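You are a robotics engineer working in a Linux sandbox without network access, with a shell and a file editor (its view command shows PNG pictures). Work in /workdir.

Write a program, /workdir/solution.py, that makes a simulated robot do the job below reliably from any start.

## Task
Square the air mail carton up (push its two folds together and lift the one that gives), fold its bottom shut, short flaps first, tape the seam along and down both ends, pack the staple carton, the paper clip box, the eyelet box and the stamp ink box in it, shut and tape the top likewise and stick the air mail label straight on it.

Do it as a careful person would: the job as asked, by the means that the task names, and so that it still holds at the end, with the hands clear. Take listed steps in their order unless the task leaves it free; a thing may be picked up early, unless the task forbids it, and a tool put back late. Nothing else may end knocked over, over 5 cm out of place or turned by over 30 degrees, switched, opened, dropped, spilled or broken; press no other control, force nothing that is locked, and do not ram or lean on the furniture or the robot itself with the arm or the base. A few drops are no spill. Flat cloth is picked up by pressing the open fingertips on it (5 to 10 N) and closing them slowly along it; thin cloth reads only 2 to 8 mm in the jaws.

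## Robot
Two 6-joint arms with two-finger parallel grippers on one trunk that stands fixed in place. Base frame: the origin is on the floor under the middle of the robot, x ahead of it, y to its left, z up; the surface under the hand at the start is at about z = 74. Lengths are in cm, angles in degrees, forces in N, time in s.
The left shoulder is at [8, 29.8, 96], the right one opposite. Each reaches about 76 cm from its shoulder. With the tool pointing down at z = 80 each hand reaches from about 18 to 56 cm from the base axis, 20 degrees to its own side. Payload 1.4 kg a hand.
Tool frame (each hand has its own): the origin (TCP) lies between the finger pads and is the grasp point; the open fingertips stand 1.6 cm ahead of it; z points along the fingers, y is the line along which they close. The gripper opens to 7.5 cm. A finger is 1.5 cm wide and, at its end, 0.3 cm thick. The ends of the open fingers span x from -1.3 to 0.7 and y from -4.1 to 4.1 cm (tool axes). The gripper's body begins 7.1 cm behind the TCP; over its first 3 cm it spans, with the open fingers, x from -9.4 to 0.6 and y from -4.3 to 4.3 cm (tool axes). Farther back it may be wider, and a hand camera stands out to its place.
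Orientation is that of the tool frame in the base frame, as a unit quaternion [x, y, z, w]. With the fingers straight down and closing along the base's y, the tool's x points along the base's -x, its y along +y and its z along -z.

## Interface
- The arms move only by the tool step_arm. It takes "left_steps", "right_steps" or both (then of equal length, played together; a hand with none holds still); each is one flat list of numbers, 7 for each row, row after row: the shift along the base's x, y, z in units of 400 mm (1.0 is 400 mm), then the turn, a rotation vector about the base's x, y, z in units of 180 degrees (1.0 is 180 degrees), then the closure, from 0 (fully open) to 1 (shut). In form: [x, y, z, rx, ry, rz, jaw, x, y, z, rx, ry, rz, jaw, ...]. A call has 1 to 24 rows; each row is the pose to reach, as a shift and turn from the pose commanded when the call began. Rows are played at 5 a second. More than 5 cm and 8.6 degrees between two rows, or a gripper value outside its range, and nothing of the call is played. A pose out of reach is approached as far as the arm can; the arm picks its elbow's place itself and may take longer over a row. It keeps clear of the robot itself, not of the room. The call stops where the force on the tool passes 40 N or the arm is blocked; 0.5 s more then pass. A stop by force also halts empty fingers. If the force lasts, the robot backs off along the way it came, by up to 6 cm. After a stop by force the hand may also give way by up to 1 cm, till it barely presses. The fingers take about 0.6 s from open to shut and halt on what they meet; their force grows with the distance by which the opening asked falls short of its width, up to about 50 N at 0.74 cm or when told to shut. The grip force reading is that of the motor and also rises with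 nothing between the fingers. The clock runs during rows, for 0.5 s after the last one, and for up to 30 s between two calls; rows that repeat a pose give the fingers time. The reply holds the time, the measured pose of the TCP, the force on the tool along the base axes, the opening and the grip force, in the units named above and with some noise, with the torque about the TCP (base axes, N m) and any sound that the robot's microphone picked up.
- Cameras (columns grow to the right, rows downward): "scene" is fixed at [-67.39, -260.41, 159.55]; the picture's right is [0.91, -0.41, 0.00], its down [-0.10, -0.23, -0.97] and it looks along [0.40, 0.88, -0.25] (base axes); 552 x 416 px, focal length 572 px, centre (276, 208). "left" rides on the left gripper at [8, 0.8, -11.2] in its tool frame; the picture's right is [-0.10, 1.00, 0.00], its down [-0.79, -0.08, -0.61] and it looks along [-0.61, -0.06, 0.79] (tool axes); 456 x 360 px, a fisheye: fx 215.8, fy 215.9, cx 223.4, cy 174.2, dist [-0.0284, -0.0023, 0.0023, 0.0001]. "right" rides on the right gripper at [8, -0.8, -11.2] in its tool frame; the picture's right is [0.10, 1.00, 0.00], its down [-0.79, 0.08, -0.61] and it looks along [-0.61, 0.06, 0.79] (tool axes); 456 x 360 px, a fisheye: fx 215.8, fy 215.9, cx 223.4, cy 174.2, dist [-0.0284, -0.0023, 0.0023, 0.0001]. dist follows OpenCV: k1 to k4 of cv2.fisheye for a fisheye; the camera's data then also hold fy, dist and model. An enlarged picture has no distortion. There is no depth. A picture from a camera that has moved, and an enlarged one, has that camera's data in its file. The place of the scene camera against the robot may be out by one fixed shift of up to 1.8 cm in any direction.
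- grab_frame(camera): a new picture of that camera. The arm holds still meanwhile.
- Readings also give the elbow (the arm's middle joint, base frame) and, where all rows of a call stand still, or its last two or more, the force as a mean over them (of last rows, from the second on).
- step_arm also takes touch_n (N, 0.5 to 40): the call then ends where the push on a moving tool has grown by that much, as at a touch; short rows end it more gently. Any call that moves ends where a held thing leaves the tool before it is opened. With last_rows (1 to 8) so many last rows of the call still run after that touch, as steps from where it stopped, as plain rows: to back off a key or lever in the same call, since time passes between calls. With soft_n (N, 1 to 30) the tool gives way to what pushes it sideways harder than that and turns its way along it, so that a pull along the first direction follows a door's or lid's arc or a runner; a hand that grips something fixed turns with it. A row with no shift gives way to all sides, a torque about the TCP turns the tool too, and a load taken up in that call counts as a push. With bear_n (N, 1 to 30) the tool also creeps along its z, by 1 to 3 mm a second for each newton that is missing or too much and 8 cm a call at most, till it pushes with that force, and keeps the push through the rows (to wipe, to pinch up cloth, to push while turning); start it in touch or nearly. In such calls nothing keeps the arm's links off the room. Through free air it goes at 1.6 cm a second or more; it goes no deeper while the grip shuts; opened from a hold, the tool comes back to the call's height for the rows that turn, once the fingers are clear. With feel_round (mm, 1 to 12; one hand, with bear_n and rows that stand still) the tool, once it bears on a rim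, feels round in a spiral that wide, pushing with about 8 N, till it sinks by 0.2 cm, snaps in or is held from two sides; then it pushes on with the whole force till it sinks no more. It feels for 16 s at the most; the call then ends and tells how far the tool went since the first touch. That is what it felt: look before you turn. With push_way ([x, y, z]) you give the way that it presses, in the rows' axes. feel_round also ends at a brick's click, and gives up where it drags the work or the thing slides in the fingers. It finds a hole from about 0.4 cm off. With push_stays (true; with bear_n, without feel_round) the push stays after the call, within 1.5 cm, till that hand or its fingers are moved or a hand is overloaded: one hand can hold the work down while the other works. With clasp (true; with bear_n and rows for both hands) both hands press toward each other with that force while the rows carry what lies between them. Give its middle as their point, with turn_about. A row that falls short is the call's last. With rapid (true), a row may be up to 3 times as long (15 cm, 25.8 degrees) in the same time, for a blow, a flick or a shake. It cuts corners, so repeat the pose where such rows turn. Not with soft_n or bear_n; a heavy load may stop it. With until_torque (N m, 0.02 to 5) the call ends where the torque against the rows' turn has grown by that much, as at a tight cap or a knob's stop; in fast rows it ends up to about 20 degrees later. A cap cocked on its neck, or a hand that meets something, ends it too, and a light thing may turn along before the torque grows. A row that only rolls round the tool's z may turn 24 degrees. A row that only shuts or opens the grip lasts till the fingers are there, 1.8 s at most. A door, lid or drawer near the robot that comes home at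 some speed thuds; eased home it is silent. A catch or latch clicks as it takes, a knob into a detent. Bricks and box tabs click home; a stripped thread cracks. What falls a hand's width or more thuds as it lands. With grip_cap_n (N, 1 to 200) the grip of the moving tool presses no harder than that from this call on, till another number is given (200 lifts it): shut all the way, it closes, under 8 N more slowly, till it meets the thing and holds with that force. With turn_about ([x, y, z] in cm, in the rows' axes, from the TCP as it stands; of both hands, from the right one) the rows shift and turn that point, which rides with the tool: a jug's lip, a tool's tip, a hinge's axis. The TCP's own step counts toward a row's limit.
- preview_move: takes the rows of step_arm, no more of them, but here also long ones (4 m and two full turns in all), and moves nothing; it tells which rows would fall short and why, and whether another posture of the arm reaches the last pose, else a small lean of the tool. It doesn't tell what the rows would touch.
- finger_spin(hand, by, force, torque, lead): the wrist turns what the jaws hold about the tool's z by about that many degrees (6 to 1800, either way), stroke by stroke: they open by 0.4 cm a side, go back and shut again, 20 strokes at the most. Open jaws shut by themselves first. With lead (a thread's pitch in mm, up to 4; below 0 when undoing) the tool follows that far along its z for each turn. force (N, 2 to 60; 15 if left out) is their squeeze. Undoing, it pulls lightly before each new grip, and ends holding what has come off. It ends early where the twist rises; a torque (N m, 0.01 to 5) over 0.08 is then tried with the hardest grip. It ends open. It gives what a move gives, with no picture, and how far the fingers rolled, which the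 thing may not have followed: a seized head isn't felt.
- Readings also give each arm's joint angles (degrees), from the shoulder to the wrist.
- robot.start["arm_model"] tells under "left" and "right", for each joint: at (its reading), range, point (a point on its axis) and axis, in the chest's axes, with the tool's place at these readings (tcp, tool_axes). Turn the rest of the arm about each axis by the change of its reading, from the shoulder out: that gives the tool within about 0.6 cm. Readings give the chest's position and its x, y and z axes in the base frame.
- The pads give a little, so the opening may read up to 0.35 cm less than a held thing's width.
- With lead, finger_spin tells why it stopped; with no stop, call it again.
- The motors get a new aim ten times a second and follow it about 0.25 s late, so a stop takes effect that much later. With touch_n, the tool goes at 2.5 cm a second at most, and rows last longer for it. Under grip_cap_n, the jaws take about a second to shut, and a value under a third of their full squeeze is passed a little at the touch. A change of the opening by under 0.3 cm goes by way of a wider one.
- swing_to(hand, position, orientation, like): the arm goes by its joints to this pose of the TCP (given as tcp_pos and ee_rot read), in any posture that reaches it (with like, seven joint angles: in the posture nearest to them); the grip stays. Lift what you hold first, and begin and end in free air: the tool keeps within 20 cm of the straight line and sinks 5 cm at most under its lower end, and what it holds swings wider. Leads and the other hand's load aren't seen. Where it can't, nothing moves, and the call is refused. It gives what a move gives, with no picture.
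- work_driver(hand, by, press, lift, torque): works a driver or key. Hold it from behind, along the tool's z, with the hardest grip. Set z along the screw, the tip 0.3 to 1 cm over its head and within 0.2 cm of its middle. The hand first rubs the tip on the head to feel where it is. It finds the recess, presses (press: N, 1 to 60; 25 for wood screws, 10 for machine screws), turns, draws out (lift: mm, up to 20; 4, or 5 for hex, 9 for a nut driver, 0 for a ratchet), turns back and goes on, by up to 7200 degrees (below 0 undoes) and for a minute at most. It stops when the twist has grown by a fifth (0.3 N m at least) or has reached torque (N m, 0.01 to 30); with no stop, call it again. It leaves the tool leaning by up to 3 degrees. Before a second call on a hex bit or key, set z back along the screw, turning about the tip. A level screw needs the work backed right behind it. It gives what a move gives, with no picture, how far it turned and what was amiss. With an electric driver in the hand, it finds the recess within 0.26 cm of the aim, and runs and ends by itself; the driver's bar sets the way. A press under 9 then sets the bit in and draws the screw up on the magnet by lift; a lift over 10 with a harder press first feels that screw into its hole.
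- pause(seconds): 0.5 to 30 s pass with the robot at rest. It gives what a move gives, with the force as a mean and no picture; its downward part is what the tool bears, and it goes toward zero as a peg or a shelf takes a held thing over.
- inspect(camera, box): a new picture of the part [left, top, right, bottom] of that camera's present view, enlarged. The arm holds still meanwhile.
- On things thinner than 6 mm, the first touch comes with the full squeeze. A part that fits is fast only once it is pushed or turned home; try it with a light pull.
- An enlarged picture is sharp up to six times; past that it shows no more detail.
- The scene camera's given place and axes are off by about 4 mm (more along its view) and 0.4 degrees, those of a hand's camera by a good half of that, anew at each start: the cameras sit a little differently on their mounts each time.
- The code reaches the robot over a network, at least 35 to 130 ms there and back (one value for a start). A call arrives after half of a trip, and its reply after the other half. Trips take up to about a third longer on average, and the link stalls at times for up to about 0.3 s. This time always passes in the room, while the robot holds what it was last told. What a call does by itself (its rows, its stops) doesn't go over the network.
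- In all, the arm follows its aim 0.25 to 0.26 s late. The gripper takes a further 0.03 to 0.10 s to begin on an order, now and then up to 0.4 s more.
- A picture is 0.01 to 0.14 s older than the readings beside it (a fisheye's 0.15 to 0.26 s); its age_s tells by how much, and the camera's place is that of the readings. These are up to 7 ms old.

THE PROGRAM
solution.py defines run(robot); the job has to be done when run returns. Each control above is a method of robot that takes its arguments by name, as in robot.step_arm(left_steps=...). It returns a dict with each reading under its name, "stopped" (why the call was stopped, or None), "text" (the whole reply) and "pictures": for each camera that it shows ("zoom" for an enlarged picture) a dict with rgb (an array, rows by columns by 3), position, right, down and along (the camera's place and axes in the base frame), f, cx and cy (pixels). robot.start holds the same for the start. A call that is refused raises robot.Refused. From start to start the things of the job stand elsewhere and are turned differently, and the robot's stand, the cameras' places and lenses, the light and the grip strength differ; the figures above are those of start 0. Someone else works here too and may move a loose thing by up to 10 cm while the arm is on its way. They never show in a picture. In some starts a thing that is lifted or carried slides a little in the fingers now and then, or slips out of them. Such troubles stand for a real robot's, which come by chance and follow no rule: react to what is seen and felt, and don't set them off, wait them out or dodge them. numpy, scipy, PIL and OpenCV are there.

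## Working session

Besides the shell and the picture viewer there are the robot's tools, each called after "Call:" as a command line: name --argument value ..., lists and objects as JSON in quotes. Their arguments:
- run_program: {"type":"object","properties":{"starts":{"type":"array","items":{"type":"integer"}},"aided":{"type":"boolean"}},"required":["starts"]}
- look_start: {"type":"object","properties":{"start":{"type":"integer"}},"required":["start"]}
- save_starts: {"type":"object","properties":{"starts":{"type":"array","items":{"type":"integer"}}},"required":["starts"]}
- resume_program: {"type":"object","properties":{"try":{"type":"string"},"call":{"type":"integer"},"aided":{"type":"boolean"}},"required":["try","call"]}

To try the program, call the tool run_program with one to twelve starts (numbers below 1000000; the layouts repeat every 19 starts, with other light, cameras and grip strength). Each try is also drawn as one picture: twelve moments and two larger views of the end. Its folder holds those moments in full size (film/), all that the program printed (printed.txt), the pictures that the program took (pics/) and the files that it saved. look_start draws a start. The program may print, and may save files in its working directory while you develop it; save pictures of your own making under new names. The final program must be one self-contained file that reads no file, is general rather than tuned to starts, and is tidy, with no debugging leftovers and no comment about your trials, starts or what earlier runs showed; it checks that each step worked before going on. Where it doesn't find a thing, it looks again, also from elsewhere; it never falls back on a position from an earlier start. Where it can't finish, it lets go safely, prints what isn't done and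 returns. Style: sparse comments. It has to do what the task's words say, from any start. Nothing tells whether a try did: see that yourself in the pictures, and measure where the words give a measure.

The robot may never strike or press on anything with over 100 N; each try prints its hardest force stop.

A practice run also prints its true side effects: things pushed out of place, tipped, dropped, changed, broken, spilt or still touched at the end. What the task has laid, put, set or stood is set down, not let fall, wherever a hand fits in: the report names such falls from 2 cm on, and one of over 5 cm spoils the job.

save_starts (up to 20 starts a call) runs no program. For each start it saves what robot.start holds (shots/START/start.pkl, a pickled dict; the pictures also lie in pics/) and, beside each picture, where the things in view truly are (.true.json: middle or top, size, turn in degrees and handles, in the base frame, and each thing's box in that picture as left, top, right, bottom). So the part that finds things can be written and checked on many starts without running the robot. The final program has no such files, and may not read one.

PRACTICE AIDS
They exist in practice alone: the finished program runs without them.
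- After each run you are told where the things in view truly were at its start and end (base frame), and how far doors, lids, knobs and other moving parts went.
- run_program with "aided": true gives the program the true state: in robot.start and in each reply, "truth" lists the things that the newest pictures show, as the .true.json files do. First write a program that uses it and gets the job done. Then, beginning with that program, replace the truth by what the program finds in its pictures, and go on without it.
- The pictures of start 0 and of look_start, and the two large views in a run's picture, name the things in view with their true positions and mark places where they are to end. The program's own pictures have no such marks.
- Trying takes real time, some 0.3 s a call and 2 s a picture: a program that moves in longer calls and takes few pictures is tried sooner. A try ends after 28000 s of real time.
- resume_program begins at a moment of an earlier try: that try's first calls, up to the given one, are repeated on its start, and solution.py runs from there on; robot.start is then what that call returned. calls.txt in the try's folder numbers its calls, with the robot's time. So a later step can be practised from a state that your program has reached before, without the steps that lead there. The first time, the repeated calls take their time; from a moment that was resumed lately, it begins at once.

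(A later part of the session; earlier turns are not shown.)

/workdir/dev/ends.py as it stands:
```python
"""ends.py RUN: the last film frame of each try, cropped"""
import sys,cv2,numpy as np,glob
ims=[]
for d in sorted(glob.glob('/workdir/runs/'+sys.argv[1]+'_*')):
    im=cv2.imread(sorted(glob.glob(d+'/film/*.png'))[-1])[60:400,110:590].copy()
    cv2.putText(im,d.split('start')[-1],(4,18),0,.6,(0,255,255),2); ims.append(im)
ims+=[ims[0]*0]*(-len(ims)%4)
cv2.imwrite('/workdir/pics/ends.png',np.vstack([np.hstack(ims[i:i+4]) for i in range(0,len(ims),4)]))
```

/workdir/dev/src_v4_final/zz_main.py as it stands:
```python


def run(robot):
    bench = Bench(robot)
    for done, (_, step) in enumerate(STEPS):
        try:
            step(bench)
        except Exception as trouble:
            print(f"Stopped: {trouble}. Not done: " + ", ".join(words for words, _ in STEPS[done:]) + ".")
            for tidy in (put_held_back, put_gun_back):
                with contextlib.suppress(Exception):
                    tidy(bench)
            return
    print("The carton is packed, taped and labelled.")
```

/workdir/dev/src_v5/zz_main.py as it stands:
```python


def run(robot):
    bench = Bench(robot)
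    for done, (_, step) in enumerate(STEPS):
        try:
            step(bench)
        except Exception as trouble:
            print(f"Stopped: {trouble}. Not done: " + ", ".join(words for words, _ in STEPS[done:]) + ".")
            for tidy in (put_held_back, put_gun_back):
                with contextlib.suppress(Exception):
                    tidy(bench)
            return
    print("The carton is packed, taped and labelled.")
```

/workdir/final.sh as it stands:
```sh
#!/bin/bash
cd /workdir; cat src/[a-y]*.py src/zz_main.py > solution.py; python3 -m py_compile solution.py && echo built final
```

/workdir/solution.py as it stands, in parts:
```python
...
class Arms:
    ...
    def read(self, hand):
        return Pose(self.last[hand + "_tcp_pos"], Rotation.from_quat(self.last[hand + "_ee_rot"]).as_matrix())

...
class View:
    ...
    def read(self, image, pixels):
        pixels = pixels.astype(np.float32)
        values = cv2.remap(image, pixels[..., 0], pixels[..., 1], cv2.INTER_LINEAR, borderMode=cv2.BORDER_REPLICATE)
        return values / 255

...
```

Call:
run_program --starts '[242,243,248,262]' --aided true

```text
start 242: the program ran to its end; ended at 165 s after 103 calls; force stops 0; side effects: none; picture: runs/075_start242/film.png
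truly, at the start (base frame, cm): air mail carton middle [40.5, 12.9, 74.2], turned 9.0 degrees; staple carton middle [40.3, 33.8, 75.5], turned 138.0 degrees; air mail carton inside top [41.2, 8.5, 81.3], turned 9.0 degrees; paper clip box middle [47.9, 49.9, 75.2], turned -19.0 degrees; eyelet box middle [57.3, 40.4, 75.4], turned 151.0 degrees; stamp ink box middle [68.6, 34.4, 75.7], turned -130.0 degrees; air mail label middle [69.7, -32.7, 81.5], turned -111.0 degrees; air mail carton left top flap middle [35.7, 20.5, 74.8], turned to 0.0 degrees (shut 90.0, open 0.0); air mail carton front top flap middle [39.1, 21.5, 74.2], turned to 0.0 degrees (shut 90.0, open 0.0); air mail carton left bottom flap middle [38.3, 4.2, 74.8], turned to 0.0 degrees (shut 90.0, open 0.0); air mail carton back top flap middle [52.9, 23.6, 75.1], turned to 0.0 degrees (shut 90.0, open 0.0); air mail carton front bottom flap middle [41.8, 4.4, 74.2], turned to 0.0 degrees (shut 90.0, open 0.0); air mail carton left wall middle [37.0, 12.4, 74.8], turned to 2.0 degrees (shut 90.0, open 0.0); air mail carton back wall middle [54.3, 15.1, 75.1], turned to 178.0 degrees (shut 90.0, open 0.0); blue tape gun middle [47.0, -25.4, 76.9], turned 3.0 degrees; air mail carton back bottom flap middle [55.6, 6.6, 75.1], turned to 0.0 degrees (shut 90.0, open 0.0)
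truly, at the end (base frame, cm): air mail carton middle [40.5, 12.9, 74.2], turned 9.0 degrees; staple carton middle [40.3, 33.8, 75.5], turned 138.0 degrees; air mail carton inside top [41.2, 8.5, 81.3], turned 9.0 degrees; paper clip box middle [47.9, 49.9, 75.2], turned -19.0 degrees; eyelet box middle [57.3, 40.4, 75.4], turned 151.0 degrees; stamp ink box middle [68.6, 34.4, 75.7], turned -130.0 degrees; air mail label middle [69.7, -32.7, 81.5], turned -111.0 degrees; air mail carton left top flap middle [35.7, 20.5, 74.8], turned to 0.0 degrees (shut 90.0, open 0.0); air mail carton front top flap middle [39.1, 21.5, 74.2], turned to 0.0 degrees (shut 90.0, open 0.0); blue tape gun middle [47.0, -25.5, 76.9], turned 2.0 degrees; air mail carton left wall middle [37.0, 12.4, 74.8], turned to 2.0 degrees (shut 90.0, open 0.0); air mail carton back top flap middle [52.9, 23.6, 75.1], turned to 0.0 degrees (shut 90.0, open 0.0); air mail carton back wall middle [54.3, 15.1, 75.1], turned to 178.0 degrees (shut 90.0, open 0.0); air mail carton left bottom flap middle [38.3, 4.2, 74.8], turned to 0.0 degrees (shut 90.0, open 0.0); air mail carton front bottom flap middle [41.8, 4.4, 74.2], turned to 0.0 degrees (shut 90.0, open 0.0)
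truly, parts that move: air mail carton left top flap turns from 90 (shut) to 0 (open) degrees: 0 at the start, 0 to 0 on the way, 0 at the end; air mail carton front top flap turns from 90 (shut) to 0 (open) degrees: 0 at the start, 0 to 0 on the way, 0 at the end; air mail carton left bottom flap turns from 90 (shut) to 0 (open) degrees: 0 at the start, 0 to 0 on the way, 0 at the end; air mail carton back top flap turns from 90 (shut) to 0 (open) degrees: 0 at the start, 0 to 0 on the way, 0 at the end; air mail carton front bottom flap turns from 90 (shut) to 0 (open) degrees: 0 at the start, 0 to 0 on the way, 0 at the end; air mail carton left wall turns from 90 (shut) to 0 (open) degrees: 2 at the start, 2 to 2 on the way, 2 at the end; air mail carton back wall turns from 90 (shut) to 0 (open) degrees: 178 at the start, 178 to 178 on the way, 178 at the end; air mail carton back bottom flap turns from 90 (shut) to 0 (open) degrees: 0 at the start, 0 to 0 on the way, 0 at the end

start 243: the program ran to its end; ended at 104 s after 76 calls; force stops 0; side effects: none; picture: runs/075_start243/film.png
truly, at the start (base frame, cm): air mail carton middle [36.2, 4.0, 74.2], turned -61.0 degrees; staple carton middle [55.2, 34.6, 75.5], turned 37.0 degrees; air mail carton inside top [32.3, 1.8, 81.3], turned -61.0 degrees; paper clip box middle [24.0, 30.7, 75.2], turned 117.0 degrees; eyelet box middle [34.9, 25.6, 75.4], turned -20.0 degrees; stamp ink box middle [41.9, 40.2, 75.7], turned 157.0 degrees; air mail label middle [41.8, -48.8, 81.5], turned -113.0 degrees; air mail carton back bottom flap middle [35.5, -12.4, 75.1], turned to 0.0 degrees (shut 90.0, open 0.0); air mail carton right bottom flap middle [37.5, -15.3, 74.4], turned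 to -0.0 degrees (shut 90.0, open 0.0); air mail carton back wall middle [43.0, -8.2, 75.1], turned to 178.0 degrees (shut 90.0, open 0.0); air mail carton front bottom flap middle [28.7, -0.2, 74.2], turned to 0.0 degrees (shut 90.0, open 0.0); air mail carton left bottom flap middle [27.3, 3.1, 74.8], turned to 0.0 degrees (shut 90.0, open 0.0); air mail carton left wall middle [34.5, 7.1, 74.8], turned to 2.0 degrees (shut 90.0, open 0.0); air mail carton back top flap middle [50.6, -4.0, 75.1], turned to 0.0 degrees (shut 90.0, open 0.0); air mail carton left top flap middle [41.7, 11.1, 74.8], turned to 0.0 degrees (shut 90.0, open 0.0); air mail carton front top flap middle [43.7, 8.2, 74.2], turned to 0.0 degrees (shut 90.0, open 0.0)
truly, at the end (base frame, cm): air mail carton middle [36.2, 4.0, 74.2], turned -61.0 degrees; staple carton middle [55.2, 34.6, 75.5], turned 37.0 degrees; air mail carton inside top [32.3, 1.8, 81.3], turned -61.0 degrees; paper clip box middle [24.0, 30.7, 75.2], turned 117.0 degrees; eyelet box middle [34.9, 25.6, 75.4], turned -20.0 degrees; stamp ink box middle [41.9, 40.2, 75.7], turned 157.0 degrees; air mail label middle [41.8, -48.8, 81.5], turned -113.0 degrees; label feeder middle [44.2, -49.9, 77.7], turned -113.0 degrees; blue tape gun middle [46.2, -29.5, 76.9], turned 0.0 degrees; air mail carton right bottom flap middle [37.5, -15.3, 74.4], turned to -0.0 degrees (shut 90.0, open 0.0); air mail carton back bottom flap middle [35.5, -12.4, 75.1], turned to 0.0 degrees (shut 90.0, open 0.0); air mail carton left top flap middle [41.7, 11.1, 74.8], turned to 0.0 degrees (shut 90.0, open 0.0); air mail carton left wall middle [34.5, 7.1, 74.8], turned to 2.0 degrees (shut 90.0, open 0.0); air mail carton back wall middle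 [43.0, -8.2, 75.1], turned to 178.0 degrees (shut 90.0, open 0.0); air mail carton front top flap middle [43.7, 8.2, 74.2], turned to 0.0 degrees (shut 90.0, open 0.0); air mail carton left bottom flap middle [27.3, 3.1, 74.8], turned to 0.0 degrees (shut 90.0, open 0.0)
truly, parts that move: air mail carton back bottom flap turns from 90 (shut) to 0 (open) degrees: 0 at the start, 0 to 0 on the way, 0 at the end; air mail carton right bottom flap turns from 90 (shut) to 0 (open) degrees: -0 at the start, -0 to -0 on the way, -0 at the end; air mail carton back wall turns from 90 (shut) to 0 (open) degrees: 178 at the start, 178 to 178 on the way, 178 at the end; air mail carton front bottom flap turns from 90 (shut) to 0 (open) degrees: 0 at the start, 0 to 0 on the way, 0 at the end; air mail carton left bottom flap turns from 90 (shut) to 0 (open) degrees: 0 at the start, 0 to 0 on the way, 0 at the end; air mail carton left wall turns from 90 (shut) to 0 (open) degrees: 2 at the start, 2 to 2 on the way, 2 at the end; air mail carton back top flap turns from 90 (shut) to 0 (open) degrees: 0 at the start, 0 to 0 on the way, 0 at the end; air mail carton left top flap turns from 90 (shut) to 0 (open) degrees: 0 at the start, 0 to 0 on the way, 0 at the end

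start 248: the program ran to its end; ended at 88 s after 61 calls; force stops 0; side effects: none; picture: runs/075_start248/film.png
truly, at the start (base frame, cm): air mail carton middle [25.1, 15.2, 74.2], turned -92.0 degrees; staple carton middle [22.6, 43.0, 75.5], turned -120.0 degrees; air mail carton inside top [20.6, 15.3, 81.3], turned -92.0 degrees; paper clip box middle [33.1, 40.1, 75.2], turned 62.0 degrees; eyelet box middle [50.4, 22.4, 75.4], turned -125.0 degrees; stamp ink box middle [46.8, 35.6, 75.7], turned -136.0 degrees; air mail label middle [43.5, -40.0, 81.5], turned -90.0 degrees; air mail carton back wall middle [24.7, 1.2, 75.1], turned to 178.0 degrees (shut 90.0, open 0.0); air mail carton back top flap middle [33.3, 0.9, 75.1], turned to 0.0 degrees (shut 90.0, open 0.0); air mail carton right wall middle [24.6, -2.3, 74.4], turned to 2.0 degrees (shut 90.0, open 0.0); air mail carton right top flap middle [32.8, -2.6, 74.4], turned to -0.0 degrees (shut 90.0, open 0.0); air mail carton back bottom flap middle [16.0, 1.4, 75.1], turned to 0.0 degrees (shut 90.0, open 0.0); air mail carton front top flap middle [33.7, 14.9, 74.2], turned to 0.0 degrees (shut 90.0, open 0.0); air mail carton left wall middle [25.2, 18.7, 74.8], turned to 2.0 degrees (shut 90.0, open 0.0); air mail carton left top flap middle [33.4, 18.4, 74.8], turned to 0.0 degrees (shut 90.0, open 0.0); air mail carton front bottom flap middle [16.5, 15.4, 74.2], turned to 0.0 degrees (shut 90.0, open 0.0)
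truly, at the end (base frame, cm): air mail carton middle [25.1, 15.2, 74.2], turned -92.0 degrees; staple carton middle [22.6, 43.0, 75.5], turned -120.0 degrees; air mail carton inside top [20.6, 15.3, 81.3], turned -92.0 degrees; paper clip box middle [33.1, 40.1, 75.2], turned 62.0 degrees; eyelet box middle [50.4, 22.4, 75.4], turned -125.0 degrees; stamp ink box middle [46.8, 35.6, 75.7], turned -136.0 degrees; air mail label middle [43.5, -40.0, 81.5], turned -90.0 degrees; blue tape gun middle [29.8, -26.6, 76.9], turned 9.0 degrees; label feeder middle [46.1, -40.0, 77.7], turned -90.0 degrees; air mail carton left top flap middle [33.4, 18.4, 74.8], turned to 0.0 degrees (shut 90.0, open 0.0); air mail carton left wall middle [25.2, 18.7, 74.8], turned to 2.0 degrees (shut 90.0, open 0.0); air mail carton left bottom flap middle [17.0, 18.9, 74.8], turned to 0.0 degrees (shut 90.0, open 0.0); air mail carton front top flap middle [33.7, 14.9, 74.2], turned to 0.0 degrees (shut 90.0, open 0.0); air mail carton front bottom flap middle [16.5, 15.4, 74.2], turned to 0.0 degrees (shut 90.0, open 0.0); air mail carton right top flap middle [32.8, -2.6, 74.4], turned to -0.0 degrees (shut 90.0, open 0.0); air mail carton right wall middle [24.6, -2.3, 74.4], turned to 2.0 degrees (shut 90.0, open 0.0)
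truly, parts that move: air mail carton back wall turns from 90 (shut) to 0 (open) degrees: 178 at the start, 178 to 178 on the way, 178 at the end; air mail carton back top flap turns from 90 (shut) to 0 (open) degrees: 0 at the start, 0 to 0 on the way, 0 at the end; air mail carton right wall turns from 90 (shut) to 0 (open) degrees: 2 at the start, 2 to 2 on the way, 2 at the end; air mail carton right top flap turns from 90 (shut) to 0 (open) degrees: -0 at the start, -0 to -0 on the way, -0 at the end; air mail carton back bottom flap turns from 90 (shut) to 0 (open) degrees: 0 at the start, 0 to 0 on the way, 0 at the end; air mail carton front top flap turns from 90 (shut) to 0 (open) degrees: 0 at the start, 0 to 0 on the way, 0 at the end; air mail carton left wall turns from 90 (shut) to 0 (open) degrees: 2 at the start, 2 to 2 on the way, 2 at the end; air mail carton left top flap turns from 90 (shut) to 0 (open) degrees: 0 at the start, 0 to 0 on the way, 0 at the end

start 262: the program ran to its end; ended at 199 s after 117 calls; force stops 0; side effects: none; picture: runs/075_start262/film.png
truly, at the start (base frame, cm): air mail carton middle [36.2, 4.0, 74.2], turned -61.0 degrees; staple carton middle [55.2, 34.6, 75.5], turned 37.0 degrees; air mail carton inside top [32.3, 1.8, 81.3], turned -61.0 degrees; paper clip box middle [24.0, 30.7, 75.2], turned 117.0 degrees; eyelet box middle [34.9, 25.6, 75.4], turned -20.0 degrees; stamp ink box middle [41.9, 40.2, 75.7], turned 157.0 degrees; air mail label middle [41.8, -48.8, 81.5], turned -113.0 degrees; label feeder middle [44.2, -49.9, 77.7], turned -113.0 degrees; air mail carton left top flap middle [41.7, 11.1, 74.8], turned to 0.0 degrees (shut 90.0, open 0.0); blue tape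 gun middle [46.0, -29.2, 76.9], turned 1.0 degrees; air mail carton left wall middle [34.5, 7.1, 74.8], turned to 2.0 degrees (shut 90.0, open 0.0); air mail carton front top flap middle [43.7, 8.2, 74.2], turned to 0.0 degrees (shut 90.0, open 0.0); air mail carton left bottom flap middle [27.3, 3.1, 74.8], turned to 0.0 degrees (shut 90.0, open 0.0); air mail carton right bottom flap middle [37.5, -15.3, 74.4], turned to -0.0 degrees (shut 90.0, open 0.0); air mail carton back bottom flap middle [35.5, -12.4, 75.1], turned to 0.0 degrees (shut 90.0, open 0.0); air mail carton front bottom flap middle [28.7, -0.2, 74.2], turned to 0.0 degrees (shut 90.0, open 0.0)
truly, at the end (base frame, cm): air mail carton middle [36.2, 4.0, 74.2], turned -61.0 degrees; staple carton middle [55.2, 34.6, 75.5], turned 37.0 degrees; air mail carton inside top [32.3, 1.8, 81.3], turned -61.0 degrees; paper clip box middle [24.0, 30.7, 75.2], turned 117.0 degrees; eyelet box middle [34.9, 25.6, 75.4], turned -20.0 degrees; stamp ink box middle [41.9, 40.2, 75.7], turned 157.0 degrees; air mail label middle [41.8, -48.8, 81.5], turned -113.0 degrees; label feeder middle [44.2, -49.9, 77.7], turned -113.0 degrees; blue tape gun middle [46.0, -29.2, 76.9], turned 0.0 degrees; air mail carton back bottom flap middle [35.5, -12.4, 75.1], turned to 0.0 degrees (shut 90.0, open 0.0); air mail carton left top flap middle [41.7, 11.1, 74.8], turned to 0.0 degrees (shut 90.0, open 0.0); air mail carton left wall middle [34.5, 7.1, 74.8], turned to 2.0 degrees (shut 90.0, open 0.0); air mail carton back wall middle [43.0, -8.2, 75.1], turned to 178.0 degrees (shut 90.0, open 0.0); air mail carton front top flap middle [43.7, 8.2, 74.2], turned to 0.0 degrees (shut 90.0, open 0.0); air mail carton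 left bottom flap middle [27.3, 3.1, 74.8], turned to 0.0 degrees (shut 90.0, open 0.0); air mail carton front bottom flap middle [28.7, -0.2, 74.2], turned to 0.0 degrees (shut 90.0, open 0.0)
truly, parts that move: air mail carton left top flap turns from 90 (shut) to 0 (open) degrees: 0 at the start, 0 to 0 on the way, 0 at the end; air mail carton left wall turns from 90 (shut) to 0 (open) degrees: 2 at the start, 2 to 2 on the way, 2 at the end; air mail carton front top flap turns from 90 (shut) to 0 (open) degrees: 0 at the start, 0 to 0 on the way, 0 at the end; air mail carton left bottom flap turns from 90 (shut) to 0 (open) degrees: 0 at the start, 0 to 0 on the way, 0 at the end; air mail carton right bottom flap turns from 90 (shut) to 0 (open) degrees: -0 at the start, -0 to -0 on the way, -0 at the end; air mail carton back bottom flap turns from 90 (shut) to 0 (open) degrees: 0 at the start, 0 to 0 on the way, 0 at the end; air mail carton front bottom flap turns from 90 (shut) to 0 (open) degrees: 0 at the start, 0 to 0 on the way, 0 at the end; air mail carton back wall turns from 90 (shut) to 0 (open) degrees: 178 at the start, 178 to 178 on the way, 178 at the end
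```

```bash
cd /workdir; for f in runs/075_start*/log.txt; do echo $f; grep -E "GUN (AFTER|END|PULL)|STOP|Failed|Error|out of reach" $f | cut -c1-130 | head -16; done
```

```text
runs/075_start242/log.txt
   GUN PULL (6.4 -2.6 -0.0)
   GUN AFTER True None room -7.8 label [69.7, -32.7, 81.5]
   GUN PULL (-7.0 0.0 0.0)
   GUN AFTER True {'centre': [59.7, -22.8, 76.9], 'yaw': 76.0, 'tilt': 0} room -1.7 label [69.7, -32.7, 81.5]
   GUN PULL (-6.6 -2.4 0.0)
   GUN AFTER True {'centre': [53.5, -25.0, 76.9], 'yaw': 78.0, 'tilt': 0} room 2.2 label [69.7, -32.7, 81.5]
   GUN END {'centre': [47.0, -25.5, 76.9], 'yaw': 2.0, 'tilt': 0} room 4.2 label [69.7, -32.7, 81.5]
runs/075_start243/log.txt
   GUN PULL (-3.0 7.0 0.0)
   GUN AFTER True {'centre': [25.5, -36.7, 76.9], 'yaw': 56.0, 'tilt': 0} room -0.5 label [41.8, -48.8, 81.5]
   GUN PULL (3.5 -6.1 0.0)
   GUN AFTER False {'centre': [25.5, -36.7, 76.9], 'yaw': 56.0, 'tilt': 0} room 1.9 label [41.8, -48.8, 81.5]
   GUN END {'centre': [46.2, -29.5, 76.9], 'yaw': 0.0, 'tilt': 0} room 4.3 label [41.8, -48.8, 81.5]
runs/075_start248/log.txt
   GUN PULL (-3.5 0.0 0.0)
   GUN AFTER True {'centre': [28.0, -26.5, 76.9], 'yaw': 10.0, 'tilt': 0} room -0.9 label [43.5, -40.0, 81.5]
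   GUN PULL (7.0 0.0 0.0)
   GUN AFTER True {'centre': [36.0, -26.3, 76.9], 'yaw': 10.0, 'tilt': 0} room 2.4 label [43.5, -40.0, 81.5]
   GUN END {'centre': [29.8, -26.6, 76.9], 'yaw': 9.0, 'tilt': 0} room 0.3 label [43.5, -40.0, 81.5]
runs/075_start262/log.txt
   GUN PULL (-3.0 6.0 0.0)
   GUN AFTER True {'centre': [27.8, -36.3, 76.7], 'yaw': 53.0, 'tilt': 176} room 1.2 label [41.8, -48.8, 81.5]
   GUN END {'centre': [46.0, -29.2, 76.9], 'yaw': 0.0, 'tilt': 0} room 4.3 label [41.8, -48.8, 81.5]
```

```bash
cd /workdir && ./final.sh && python3 /tmp/unused.py; awk 'length>130' solution.py; wc -l solution.py; diff dev/final_v5.py solution.py
```

```text
built final
unused run 2260
2272 lines; longest 130 0
2271 solution.py
1069a1070
> GUN_GRIPS = FORWARD + [BACKWARD]
1129a1131,1154
> def drag(bench, hand, name, way, opening, press):
>     """Pulls the thing along with the fingertips as way() tells; says whether it was there to be pulled."""
>     arms = bench.arms
> 
>     def stroke():
>         top, pull = way(bench, name)
>         points = [top + 6 * Z, top, top + pull]
>         leans = [facing(hand, heading(top - (6, 30 * SIDE[hand], 0)), pitch, 0, roll)
>                  for roll in (0, 70, -70) for pitch in (75, 60, 50, 42)[opening > 0:]]
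>         leans += [facing(hand, 0, pitch, 0, roll) for pitch in (100, 110, 120) for roll in (-45, 45, -80, 80)]
>         R = bench.room.easiest(hand, leans, lambda R: [tip(p, R) for p in points], (name,), opening, 2, [BERTH])[0]
>         return [tip(p, R) for p in points]
> 
>     if not bench.hover(name, lambda: {hand: stroke()[0]}, opening):
>         return False
>     (_, top, end), thing = stroke(), bench.things[name]
>     pull = (end.p - top.p) * (1, 1, 0)
>     if not arms.go(hand, [top, (top, -(press + 0.5) * Z)], speed=6, hold=1):
>         arms.go(hand, (end, max(2, press - 3) * unit(pull) - press * Z), speed=5)
>     arms.go(hand, [arms.want[hand].shifted(-0.7 * unit(pull)), arms.want[hand].shifted(7 * Z - unit(pull))])
>     bench.things[name] = thing.at(thing.pose.shifted(0.9 * pull))
>     return True
> 
> 
1143c1168
<     """Picks the gun up; returns the grip, or None if it has been moved or has not come along."""
---
>     """Picks the gun up; returns the grip, or None if it has been moved, leaves the hand no room or has not come along."""
1149c1174,1175
<         if take_up(bench, "right", "gun", chosen, *gun_body(bench.things["gun"]), 11, HANDLE):
---
>         roomy = gun_grip(bench, [chosen], [bench.things["gun"].pose])[1] > -0.3
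>         if roomy and take_up(bench, "right", "gun", chosen, *gun_body(bench.things["gun"]), 11, HANDLE):
1160a1187,1200
> def tugging(bench, name):
>     """Where the fingertips press on the gun's roll, and where they pull it to make room at its handle."""
>     gun, obstacles = bench.things[name], bench.room.obstacles((name, "table"))
>     hub, balls = gun.pose @ gun.middle, gun_body(gun)[0]
> 
>     def merit(pull):
>         rooms = [clear_of(placed(gun.pose.shifted(t * pull), balls), obstacles) for t in (0.3, 0.65, 1)]
>         rooms += [gun_grip(bench, GUN_GRIPS, [gun.pose.shifted(pull)])[1], *(hub + pull)[:2] - (bench.near, bench.right_end)]
>         return np.minimum(rooms, (1, 2, 3, 2.2, 8, 8)).sum() - 0.03 * np.linalg.norm(hub + pull - bench.gun_park @ ROLL)
> 
>     pull = max((7 * flat(angle) for angle in range(0, 360, 20)), key=merit)
>     return hub + 2.5 * Z - 0.3 * pull, pull
> 
> 
1212,1215c1252,1260
< def right_gun(bench):
<     """Turns the gun back if it lies overturned, where there is room for that."""
<     for _ in range(6):
<         if not overturned(bench.things["gun"]):
---
> def ready_gun(bench, tries):
>     """Pulls the gun out where its handle has too little room, more after failed tries, and turns it the right way up."""
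>     for more in range(9):
>         pose = bench.things["gun"].pose
>         if gun_grip(bench, GUN_GRIPS, [pose])[1] < min(0.6 * (tries + more) - 0.2, 1):
>             bench.gun_home = bench.gun_home or pose
>             drag(bench, "right", "gun", tugging, 0.0, 6.5)
>             bench.seek("gun")
>         elif not overturned(bench.things["gun"]):
1217,1218c1262
<         pose, place = bench.things["gun"].pose, turning_place(bench)
<         if pose.near(place, 2.5, 10) or turning_room(bench, pose) > 1.5:
---
>         elif pose.near(place := turning_place(bench), 2.5, 10) or turning_room(bench, pose) > 1.5:
1220c1264
<         elif grip := take_gun(bench, FORWARD + [BACKWARD], [place]):
---
>         elif grip := take_gun(bench, GUN_GRIPS, [place]):
1222c1266
<     raise Failed("the tape gun could not be turned the right way up")
---
>     raise Failed("the tape gun could not be laid so that it can be gripped")
1227,1229c1271,1272
<     grips = FORWARD + [BACKWARD]
<     for _ in range(7):
<         right_gun(bench)
---
>     for tries in range(7):
>         ready_gun(bench, tries)
1231,1232c1274,1275
<         stop = goal if pose.near(bench.gun_park, 3, 12) or gun_grip(bench, grips, [pose, goal])[1] > 0.3 else bench.gun_park
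<         if (grip := take_gun(bench, grips, [stop])) and lay_gun(bench, stop, grip) and stop is goal:
---
>         stop = goal if pose.near(bench.gun_park, 3, 12) or gun_grip(bench, GUN_GRIPS, [pose, goal])[1] > 0.3 else bench.gun_park
>         if (grip := take_gun(bench, GUN_GRIPS, [stop])) and lay_gun(bench, stop, grip) and stop is goal:
1240,1241c1283,1284
<     for _ in range(5):
<         right_gun(bench)
---
>     for tries in range(5):
>         ready_gun(bench, tries)
1353,1372c1396,1398
<     arms = bench.arms
< 
<     def stroke():
<         top, pull = way(bench, name)
<         points = [top + 6 * Z, top, top + pull]
<         leans = [facing("left", heading(top - (6, 30, 0)), pitch, 0, roll)
<                  for roll in (0, 70, -70) for pitch in (75, 60, 50, 42)[opening > 0:]]
<         leans += [facing("left", 0, pitch, 0, roll) for pitch in (100, 110, 120) for roll in (-45, 45, -80, 80)]
<         R = bench.room.easiest("left", leans, lambda R: [tip(p, R) for p in points], (name,), opening, 2, [BERTH])[0]
<         return [tip(p, R) for p in points]
< 
<     if not bench.hover(name, lambda: {"left": stroke()[0]}, opening):
<         return
<     (_, top, end), thing = stroke(), bench.things[name]
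<     pull = (end.p - top.p) * (1, 1, 0)
<     if not arms.go("left", [top, (top, -(press + 0.5) * Z)], speed=6, hold=1):
<         arms.go("left", (end, 2 * unit(pull) - press * Z), speed=5)
<     arms.go("left", [arms.want["left"].shifted(-0.7 * unit(pull)), arms.want["left"].shifted(7 * Z - unit(pull))])
<     bench.things[name] = thing.sides[0].at(grounded(thing.pose).shifted(0.9 * pull))
<     seek_boxes(bench, name)
---
>     if drag(bench, "left", name, way, opening, press):
>         bench.things[name] = bench.things[name].sides[0].at(grounded(bench.things[name].pose))
>         seek_boxes(bench, name)
```

```bash
cd /workdir && python3 dev/ends.py 073; ls
```

```text
__pycache__
dev
dry.sh
final.sh
lg.sh
mk.sh
mont.py
pics
runs
shots
show.sh
solution.py
src
start0
tools_truth.py
```

```bash
cd /workdir && cp solution.py dev/final_v6.py && rm -rf dev/src_v6 && cp -r src dev/src_v6 && python3 -c "import ast;ast.parse(open('solution.py').read())" && echo ok; grep -n "#" solution.py | head -40
```

```text
ok
101:# ---------------------------------------------------------------- arm model
302:                # An arm that merely sags under its load may be taken for blocked at a call's end.
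345:# ---------------------------------------------------------------- the things, as sets of boxes
476:# ---------------------------------------------------------------- keeping clear of things
652:# ---------------------------------------------------------------- fitting things to pictures
939:# ---------------------------------------------------------------- keeping track of the things
1063:# ---------------------------------------------------------------- carrying the tape gun and the boxes
1073:# In the carton: the box's place along and across the seam and its tilt; the hand's lean and its place along the box.
1469:# ---------------------------------------------------------------- squaring and turning the carton
1711:# ---------------------------------------------------------------- folding the flaps
1849:# ---------------------------------------------------------------- taping
1855:# The roller's place along the seam and over the lid, the gun's tilt, and its push along the seam and upward.
2012:# ---------------------------------------------------------------- packing
2091:# ---------------------------------------------------------------- labelling
2170:        # Jaws that stay apart or a hand that is weighed down have the feeder's bar as well.
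2240:# ---------------------------------------------------------------- the job
```

View /workdir/pics/ends.png

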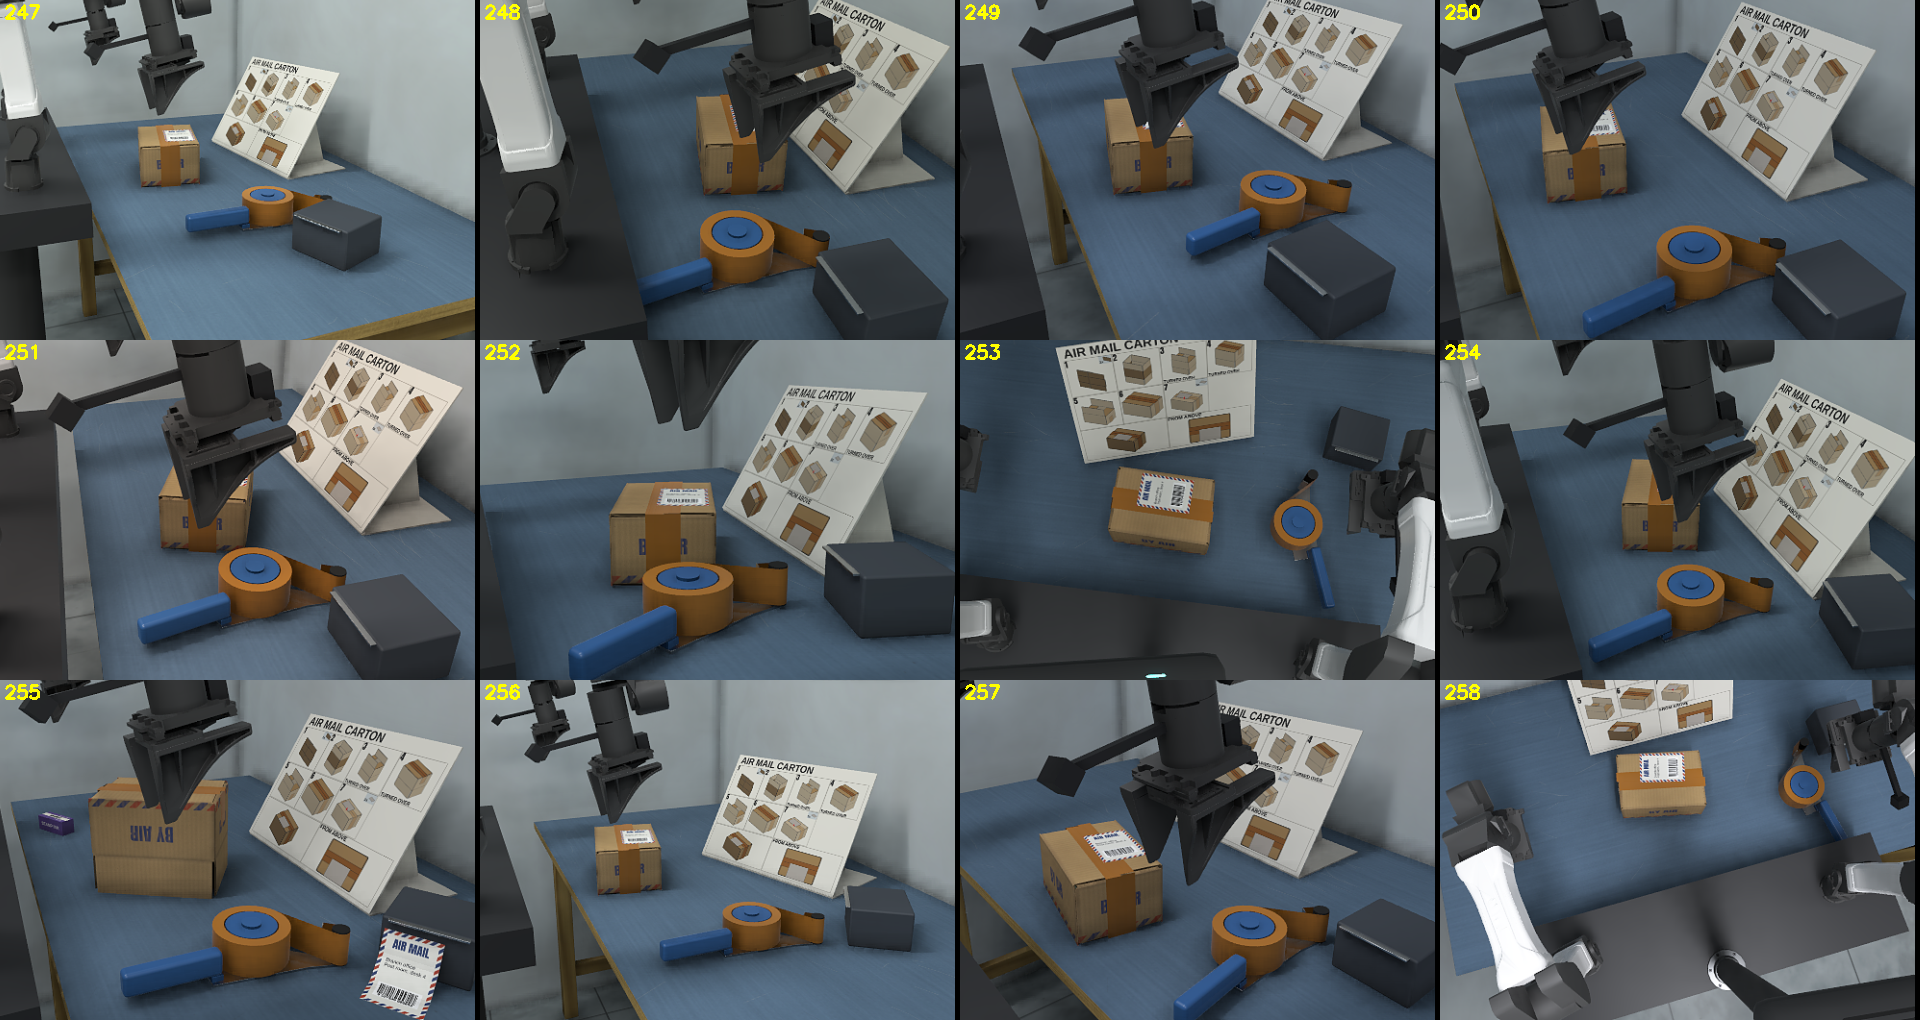

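Call:
run_program --starts '[263,264,265,266,267,268,269,270,271,272,273,274]'

```text
start 263: the program ran to its end; ended at 894 s after 483 calls; force stops 0; side effects: none; picture: runs/076_start263/film.png
truly, at the start (base frame, cm): air mail carton middle [38.9, 4.5, 74.2], turned -80.0 degrees; staple carton middle [62.9, 28.4, 75.5], turned 180.0 degrees; air mail carton inside top [34.5, 3.7, 81.3], turned -80.0 degrees; paper clip box middle [49.2, 22.0, 75.2], turned 11.0 degrees; eyelet box middle [55.6, 40.8, 75.4], turned -86.0 degrees; stamp ink box middle [67.7, 17.1, 75.7], turned 90.0 degrees; air mail label middle [68.0, -34.3, 81.5], turned -63.0 degrees; air mail carton back bottom flap middle [33.0, -10.8, 75.1], turned to 0.0 degrees (shut 90.0, open 0.0); air mail carton front bottom flap middle [30.4, 2.9, 74.2], turned to 0.0 degrees (shut 90.0, open 0.0); air mail carton left bottom flap middle [30.2, 6.5, 74.8], turned to 0.0 degrees (shut 90.0, open 0.0); air mail carton right bottom flap middle [34.0, -14.2, 74.4], turned to -0.0 degrees (shut 90.0, open 0.0); air mail carton back wall middle [41.5, -9.3, 75.1], turned to 178.0 degrees (shut 90.0, open 0.0); air mail carton left wall middle [38.3, 8.0, 74.8], turned to 2.0 degrees (shut 90.0, open 0.0); air mail carton right wall middle [42.1, -12.7, 74.4], turned to 2.0 degrees (shut 90.0, open 0.0); air mail carton back top flap middle [50.0, -7.7, 75.1], turned to 0.0 degrees (shut 90.0, open 0.0); air mail carton front top flap middle [47.4, 6.1, 74.2], turned to 0.0 degrees (shut 90.0, open 0.0)
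truly, at the end (base frame, cm): air mail carton middle [50.2, 0.6, 79.2], turned -103.0 degrees; air mail label middle [46.1, 0.8, 84.5], turned -13.0 degrees; blue tape gun middle [43.7, -27.6, 76.9], turned 5.0 degrees; air mail carton left top flap middle [44.8, 8.7, 83.9], turned to 91.0 degrees (shut 90.0, open 0.0); air mail carton left wall middle [45.4, 12.2, 79.2], turned to 87.2 degrees (shut 90.0, open 0.0); air mail carton right wall middle [40.8, -8.6, 79.2], turned to 87.2 degrees (shut 90.0, open 0.0); air mail carton right top flap middle [41.4, -5.1, 83.8], turned to 91.2 degrees (shut 90.0, open 0.0); air mail carton back top flap middle [39.5, 2.3, 84.3], turned to 90.0 degrees (shut 90.0, open 0.0); air mail carton back wall middle [36.1, 3.1, 79.2], turned to 92.8 degrees (shut 90.0, open 0.0); air mail carton front top flap middle [46.7, 1.3, 84.3], turned to 90.3 degrees (shut 90.0, open 0.0)
truly, parts that move: air mail carton back bottom flap turns from 90 (shut) to 0 (open) degrees: 0 at the start, 0 to 90.4 on the way, 90 at the end; air mail carton front bottom flap turns from 90 (shut) to 0 (open) degrees: 0 at the start, 0 to 90.4 on the way, 90 at the end; air mail carton left bottom flap turns from 90 (shut) to 0 (open) degrees: 0 at the start, 0 to 151.7 on the way, 89.7 at the end; air mail carton right bottom flap turns from 90 (shut) to 0 (open) degrees: -0 at the start, -0 to 150.2 on the way, 89.7 at the end; air mail carton back wall turns from 90 (shut) to 0 (open) degrees: 178 at the start, 45 to 178 on the way, 92.8 at the end; air mail carton left wall turns from 90 (shut) to 0 (open) degrees: 2 at the start, 2 to 135 on the way, 87.2 at the end; air mail carton right wall turns from 90 (shut) to 0 (open) degrees: 2 at the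 start, 2 to 135 on the way, 87.2 at the end; air mail carton back top flap turns from 90 (shut) to 0 (open) degrees: 0 at the start, -10.2 to 90.4 on the way, 90 at the end
The carton is packed, taped and labelled.

start 264: the program ran to its end; ended at 937 s after 497 calls; force stops 0; side effects: none; picture: runs/076_start264/film.png
truly, at the start (base frame, cm): staple carton middle [30.2, 15.8, 75.5], turned 84.0 degrees; air mail carton inside top [48.5, -4.1, 81.3], turned 158.0 degrees; paper clip box middle [55.6, 34.3, 75.2], turned -170.0 degrees; eyelet box middle [42.1, 14.7, 75.4], turned -106.0 degrees; stamp ink box middle [38.2, 28.8, 75.7], turned -50.0 degrees; air mail label middle [52.9, -48.7, 81.5], turned -59.0 degrees; air mail carton back bottom flap middle [37.1, 5.0, 75.1], turned to 0.0 degrees (shut 90.0, open 0.0); air mail carton back wall middle [33.9, -3.0, 75.1], turned to 178.0 degrees (shut 90.0, open 0.0); air mail carton back top flap middle [30.6, -10.9, 75.1], turned to 0.0 degrees (shut 90.0, open 0.0); air mail carton right top flap middle [27.5, -9.2, 74.4], turned to -0.0 degrees (shut 90.0, open 0.0); air mail carton front top flap middle [43.5, -16.3, 74.2], turned to 0.0 degrees (shut 90.0, open 0.0); blue tape gun middle [38.9, -30.4, 76.9], turned 4.0 degrees; air mail carton front bottom flap middle [50.1, -0.3, 74.2], turned to 0.0 degrees (shut 90.0, open 0.0); air mail carton left top flap middle [46.9, -17.2, 74.8], turned to 0.0 degrees (shut 90.0, open 0.0); air mail carton left bottom flap middle [53.2, -2.0, 74.8], turned to 0.0 degrees (shut 90.0, open 0.0); air mail carton left wall middle [50.1, -9.6, 74.8], turned to 2.0 degrees (shut 90.0, open 0.0)
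truly, at the end (base frame, cm): air mail carton middle [49.9, 0.8, 79.2], turned -102.0 degrees; air mail label middle [45.0, 0.6, 84.5], turned -12.0 degrees; blue tape gun middle [38.8, -30.6, 76.9], turned 3.0 degrees; air mail carton left top flap middle [44.5, 9.0, 83.8], turned to 92.0 degrees (shut 90.0, open 0.0); air mail carton left wall middle [45.1, 12.5, 79.2], turned to 87.3 degrees (shut 90.0, open 0.0); air mail carton right wall middle [40.5, -8.4, 79.2], turned to 87.3 degrees (shut 90.0, open 0.0); label feeder middle [55.1, -47.4, 77.7], turned -59.0 degrees; air mail carton right top flap middle [41.1, -4.8, 83.8], turned to 92.0 degrees (shut 90.0, open 0.0); air mail carton back top flap middle [39.2, 2.5, 84.3], turned to 90.0 degrees (shut 90.0, open 0.0); air mail carton back wall middle [35.7, 3.3, 79.2], turned to 92.7 degrees (shut 90.0, open 0.0); air mail carton front top flap middle [46.4, 1.6, 84.3], turned to 90.3 degrees (shut 90.0, open 0.0); air mail carton back bottom flap middle [39.2, 2.5, 74.2], turned to 90.0 degrees (shut 90.0, open 0.0)
truly, parts that move: air mail carton back bottom flap turns from 90 (shut) to 0 (open) degrees: 0 at the start, 0 to 90.4 on the way, 90 at the end; air mail carton back wall turns from 90 (shut) to 0 (open) degrees: 178 at the start, 45 to 178 on the way, 92.7 at the end; air mail carton back top flap turns from 90 (shut) to 0 (open) degrees: 0 at the start, -11 to 90.4 on the way, 90 at the end; air mail carton right top flap turns from 90 (shut) to 0 (open) degrees: -0 at the start, -2.1 to 152.6 on the way, 92 at the end; air mail carton front top flap turns from 90 (shut) to 0 (open) degrees: 0 at the start, -8.6 to 90.4 on the way, 90.3 at the end; air mail carton front bottom flap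 turns from 90 (shut) to 0 (open) degrees: 0 at the start, 0 to 90.4 on the way, 90 at the end; air mail carton left top flap turns from 90 (shut) to 0 (open) degrees: 0 at the start, 0 to 152.7 on the way, 92 at the end; air mail carton left bottom flap turns from 90 (shut) to 0 (open) degrees: 0 at the start, 0 to 155.4 on the way, 89.7 at the end
The carton is packed, taped and labelled.

start 265: the program ran to its end; ended at 934 s after 505 calls; force stops 0; side effects: none; picture: runs/076_start265/film.png
truly, at the start (base frame, cm): air mail carton middle [35.6, 4.3, 74.2], turned -68.0 degrees; staple carton middle [43.1, 22.0, 75.5], turned 89.0 degrees; air mail carton inside top [31.5, 2.6, 81.3], turned -68.0 degrees; paper clip box middle [59.3, 27.5, 75.2], turned 130.0 degrees; eyelet box middle [54.3, 8.4, 75.4], turned 60.0 degrees; stamp ink box middle [58.7, 41.1, 75.7], turned -176.0 degrees; air mail label middle [49.0, -52.1, 81.5], turned -125.0 degrees; air mail carton front bottom flap middle [27.6, 1.1, 74.2], turned to 0.0 degrees (shut 90.0, open 0.0); air mail carton back bottom flap middle [32.8, -11.9, 75.1], turned to 0.0 degrees (shut 90.0, open 0.0); air mail carton left bottom flap middle [26.7, 4.5, 74.8], turned to 0.0 degrees (shut 90.0, open 0.0); air mail carton right bottom flap middle [34.5, -15.0, 74.4], turned to -0.0 degrees (shut 90.0, open 0.0); air mail carton back wall middle [40.8, -8.7, 75.1], turned to 178.0 degrees (shut 90.0, open 0.0); air mail carton left wall middle [34.3, 7.5, 74.8], turned to 2.0 degrees (shut 90.0, open 0.0); air mail carton right wall middle [42.2, -12.0, 74.4], turned to 2.0 degrees (shut 90.0, open 0.0); air mail carton left top flap middle [41.9, 10.6, 74.8], turned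 to 0.0 degrees (shut 90.0, open 0.0); air mail carton front top flap middle [43.6, 7.5, 74.2], turned to 0.0 degrees (shut 90.0, open 0.0)
truly, at the end (base frame, cm): air mail carton middle [49.7, -0.6, 79.2], turned -112.0 degrees; air mail label middle [45.3, 0.3, 84.5], turned -23.0 degrees; blue tape gun middle [48.6, -37.9, 76.9], turned -5.0 degrees; air mail carton left top flap middle [45.8, 8.3, 83.8], turned to 91.2 degrees (shut 90.0, open 0.0); label feeder middle [51.1, -53.6, 77.7], turned -125.0 degrees; air mail carton right wall middle [38.9, -8.1, 79.2], turned to 87.3 degrees (shut 90.0, open 0.0); air mail carton left wall middle [47.0, 11.7, 79.2], turned to 87.3 degrees (shut 90.0, open 0.0); air mail carton right top flap middle [40.1, -4.7, 83.8], turned to 91.5 degrees (shut 90.0, open 0.0); air mail carton back top flap middle [39.5, 2.9, 84.3], turned to 89.9 degrees (shut 90.0, open 0.0); air mail carton back wall middle [36.2, 4.2, 79.2], turned to 92.7 degrees (shut 90.0, open 0.0); air mail carton front top flap middle [46.5, 0.7, 84.3], turned to 90.3 degrees (shut 90.0, open 0.0)
truly, parts that move: air mail carton front bottom flap turns from 90 (shut) to 0 (open) degrees: 0 at the start, 0 to 90.4 on the way, 90 at the end; air mail carton back bottom flap turns from 90 (shut) to 0 (open) degrees: 0 at the start, 0 to 90.4 on the way, 90 at the end; air mail carton left bottom flap turns from 90 (shut) to 0 (open) degrees: 0 at the start, 0 to 151.6 on the way, 89.7 at the end; air mail carton right bottom flap turns from 90 (shut) to 0 (open) degrees: -0 at the start, -0 to 152.8 on the way, 89.7 at the end; air mail carton back wall turns from 90 (shut) to 0 (open) degrees: 178 at the start, 45 to 178 on the way, 92.7 at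 the end; air mail carton left wall turns from 90 (shut) to 0 (open) degrees: 2 at the start, 2 to 135 on the way, 87.3 at the end; air mail carton right wall turns from 90 (shut) to 0 (open) degrees: 2 at the start, 2 to 135 on the way, 87.3 at the end; air mail carton left top flap turns from 90 (shut) to 0 (open) degrees: 0 at the start, 0 to 151.7 on the way, 91.2 at the end
The carton is packed, taped and labelled.

start 266: the program ran to its end; ended at 903 s after 483 calls; force stops 1, the hardest at 40 N; side effects: none; picture: runs/076_start266/film.png
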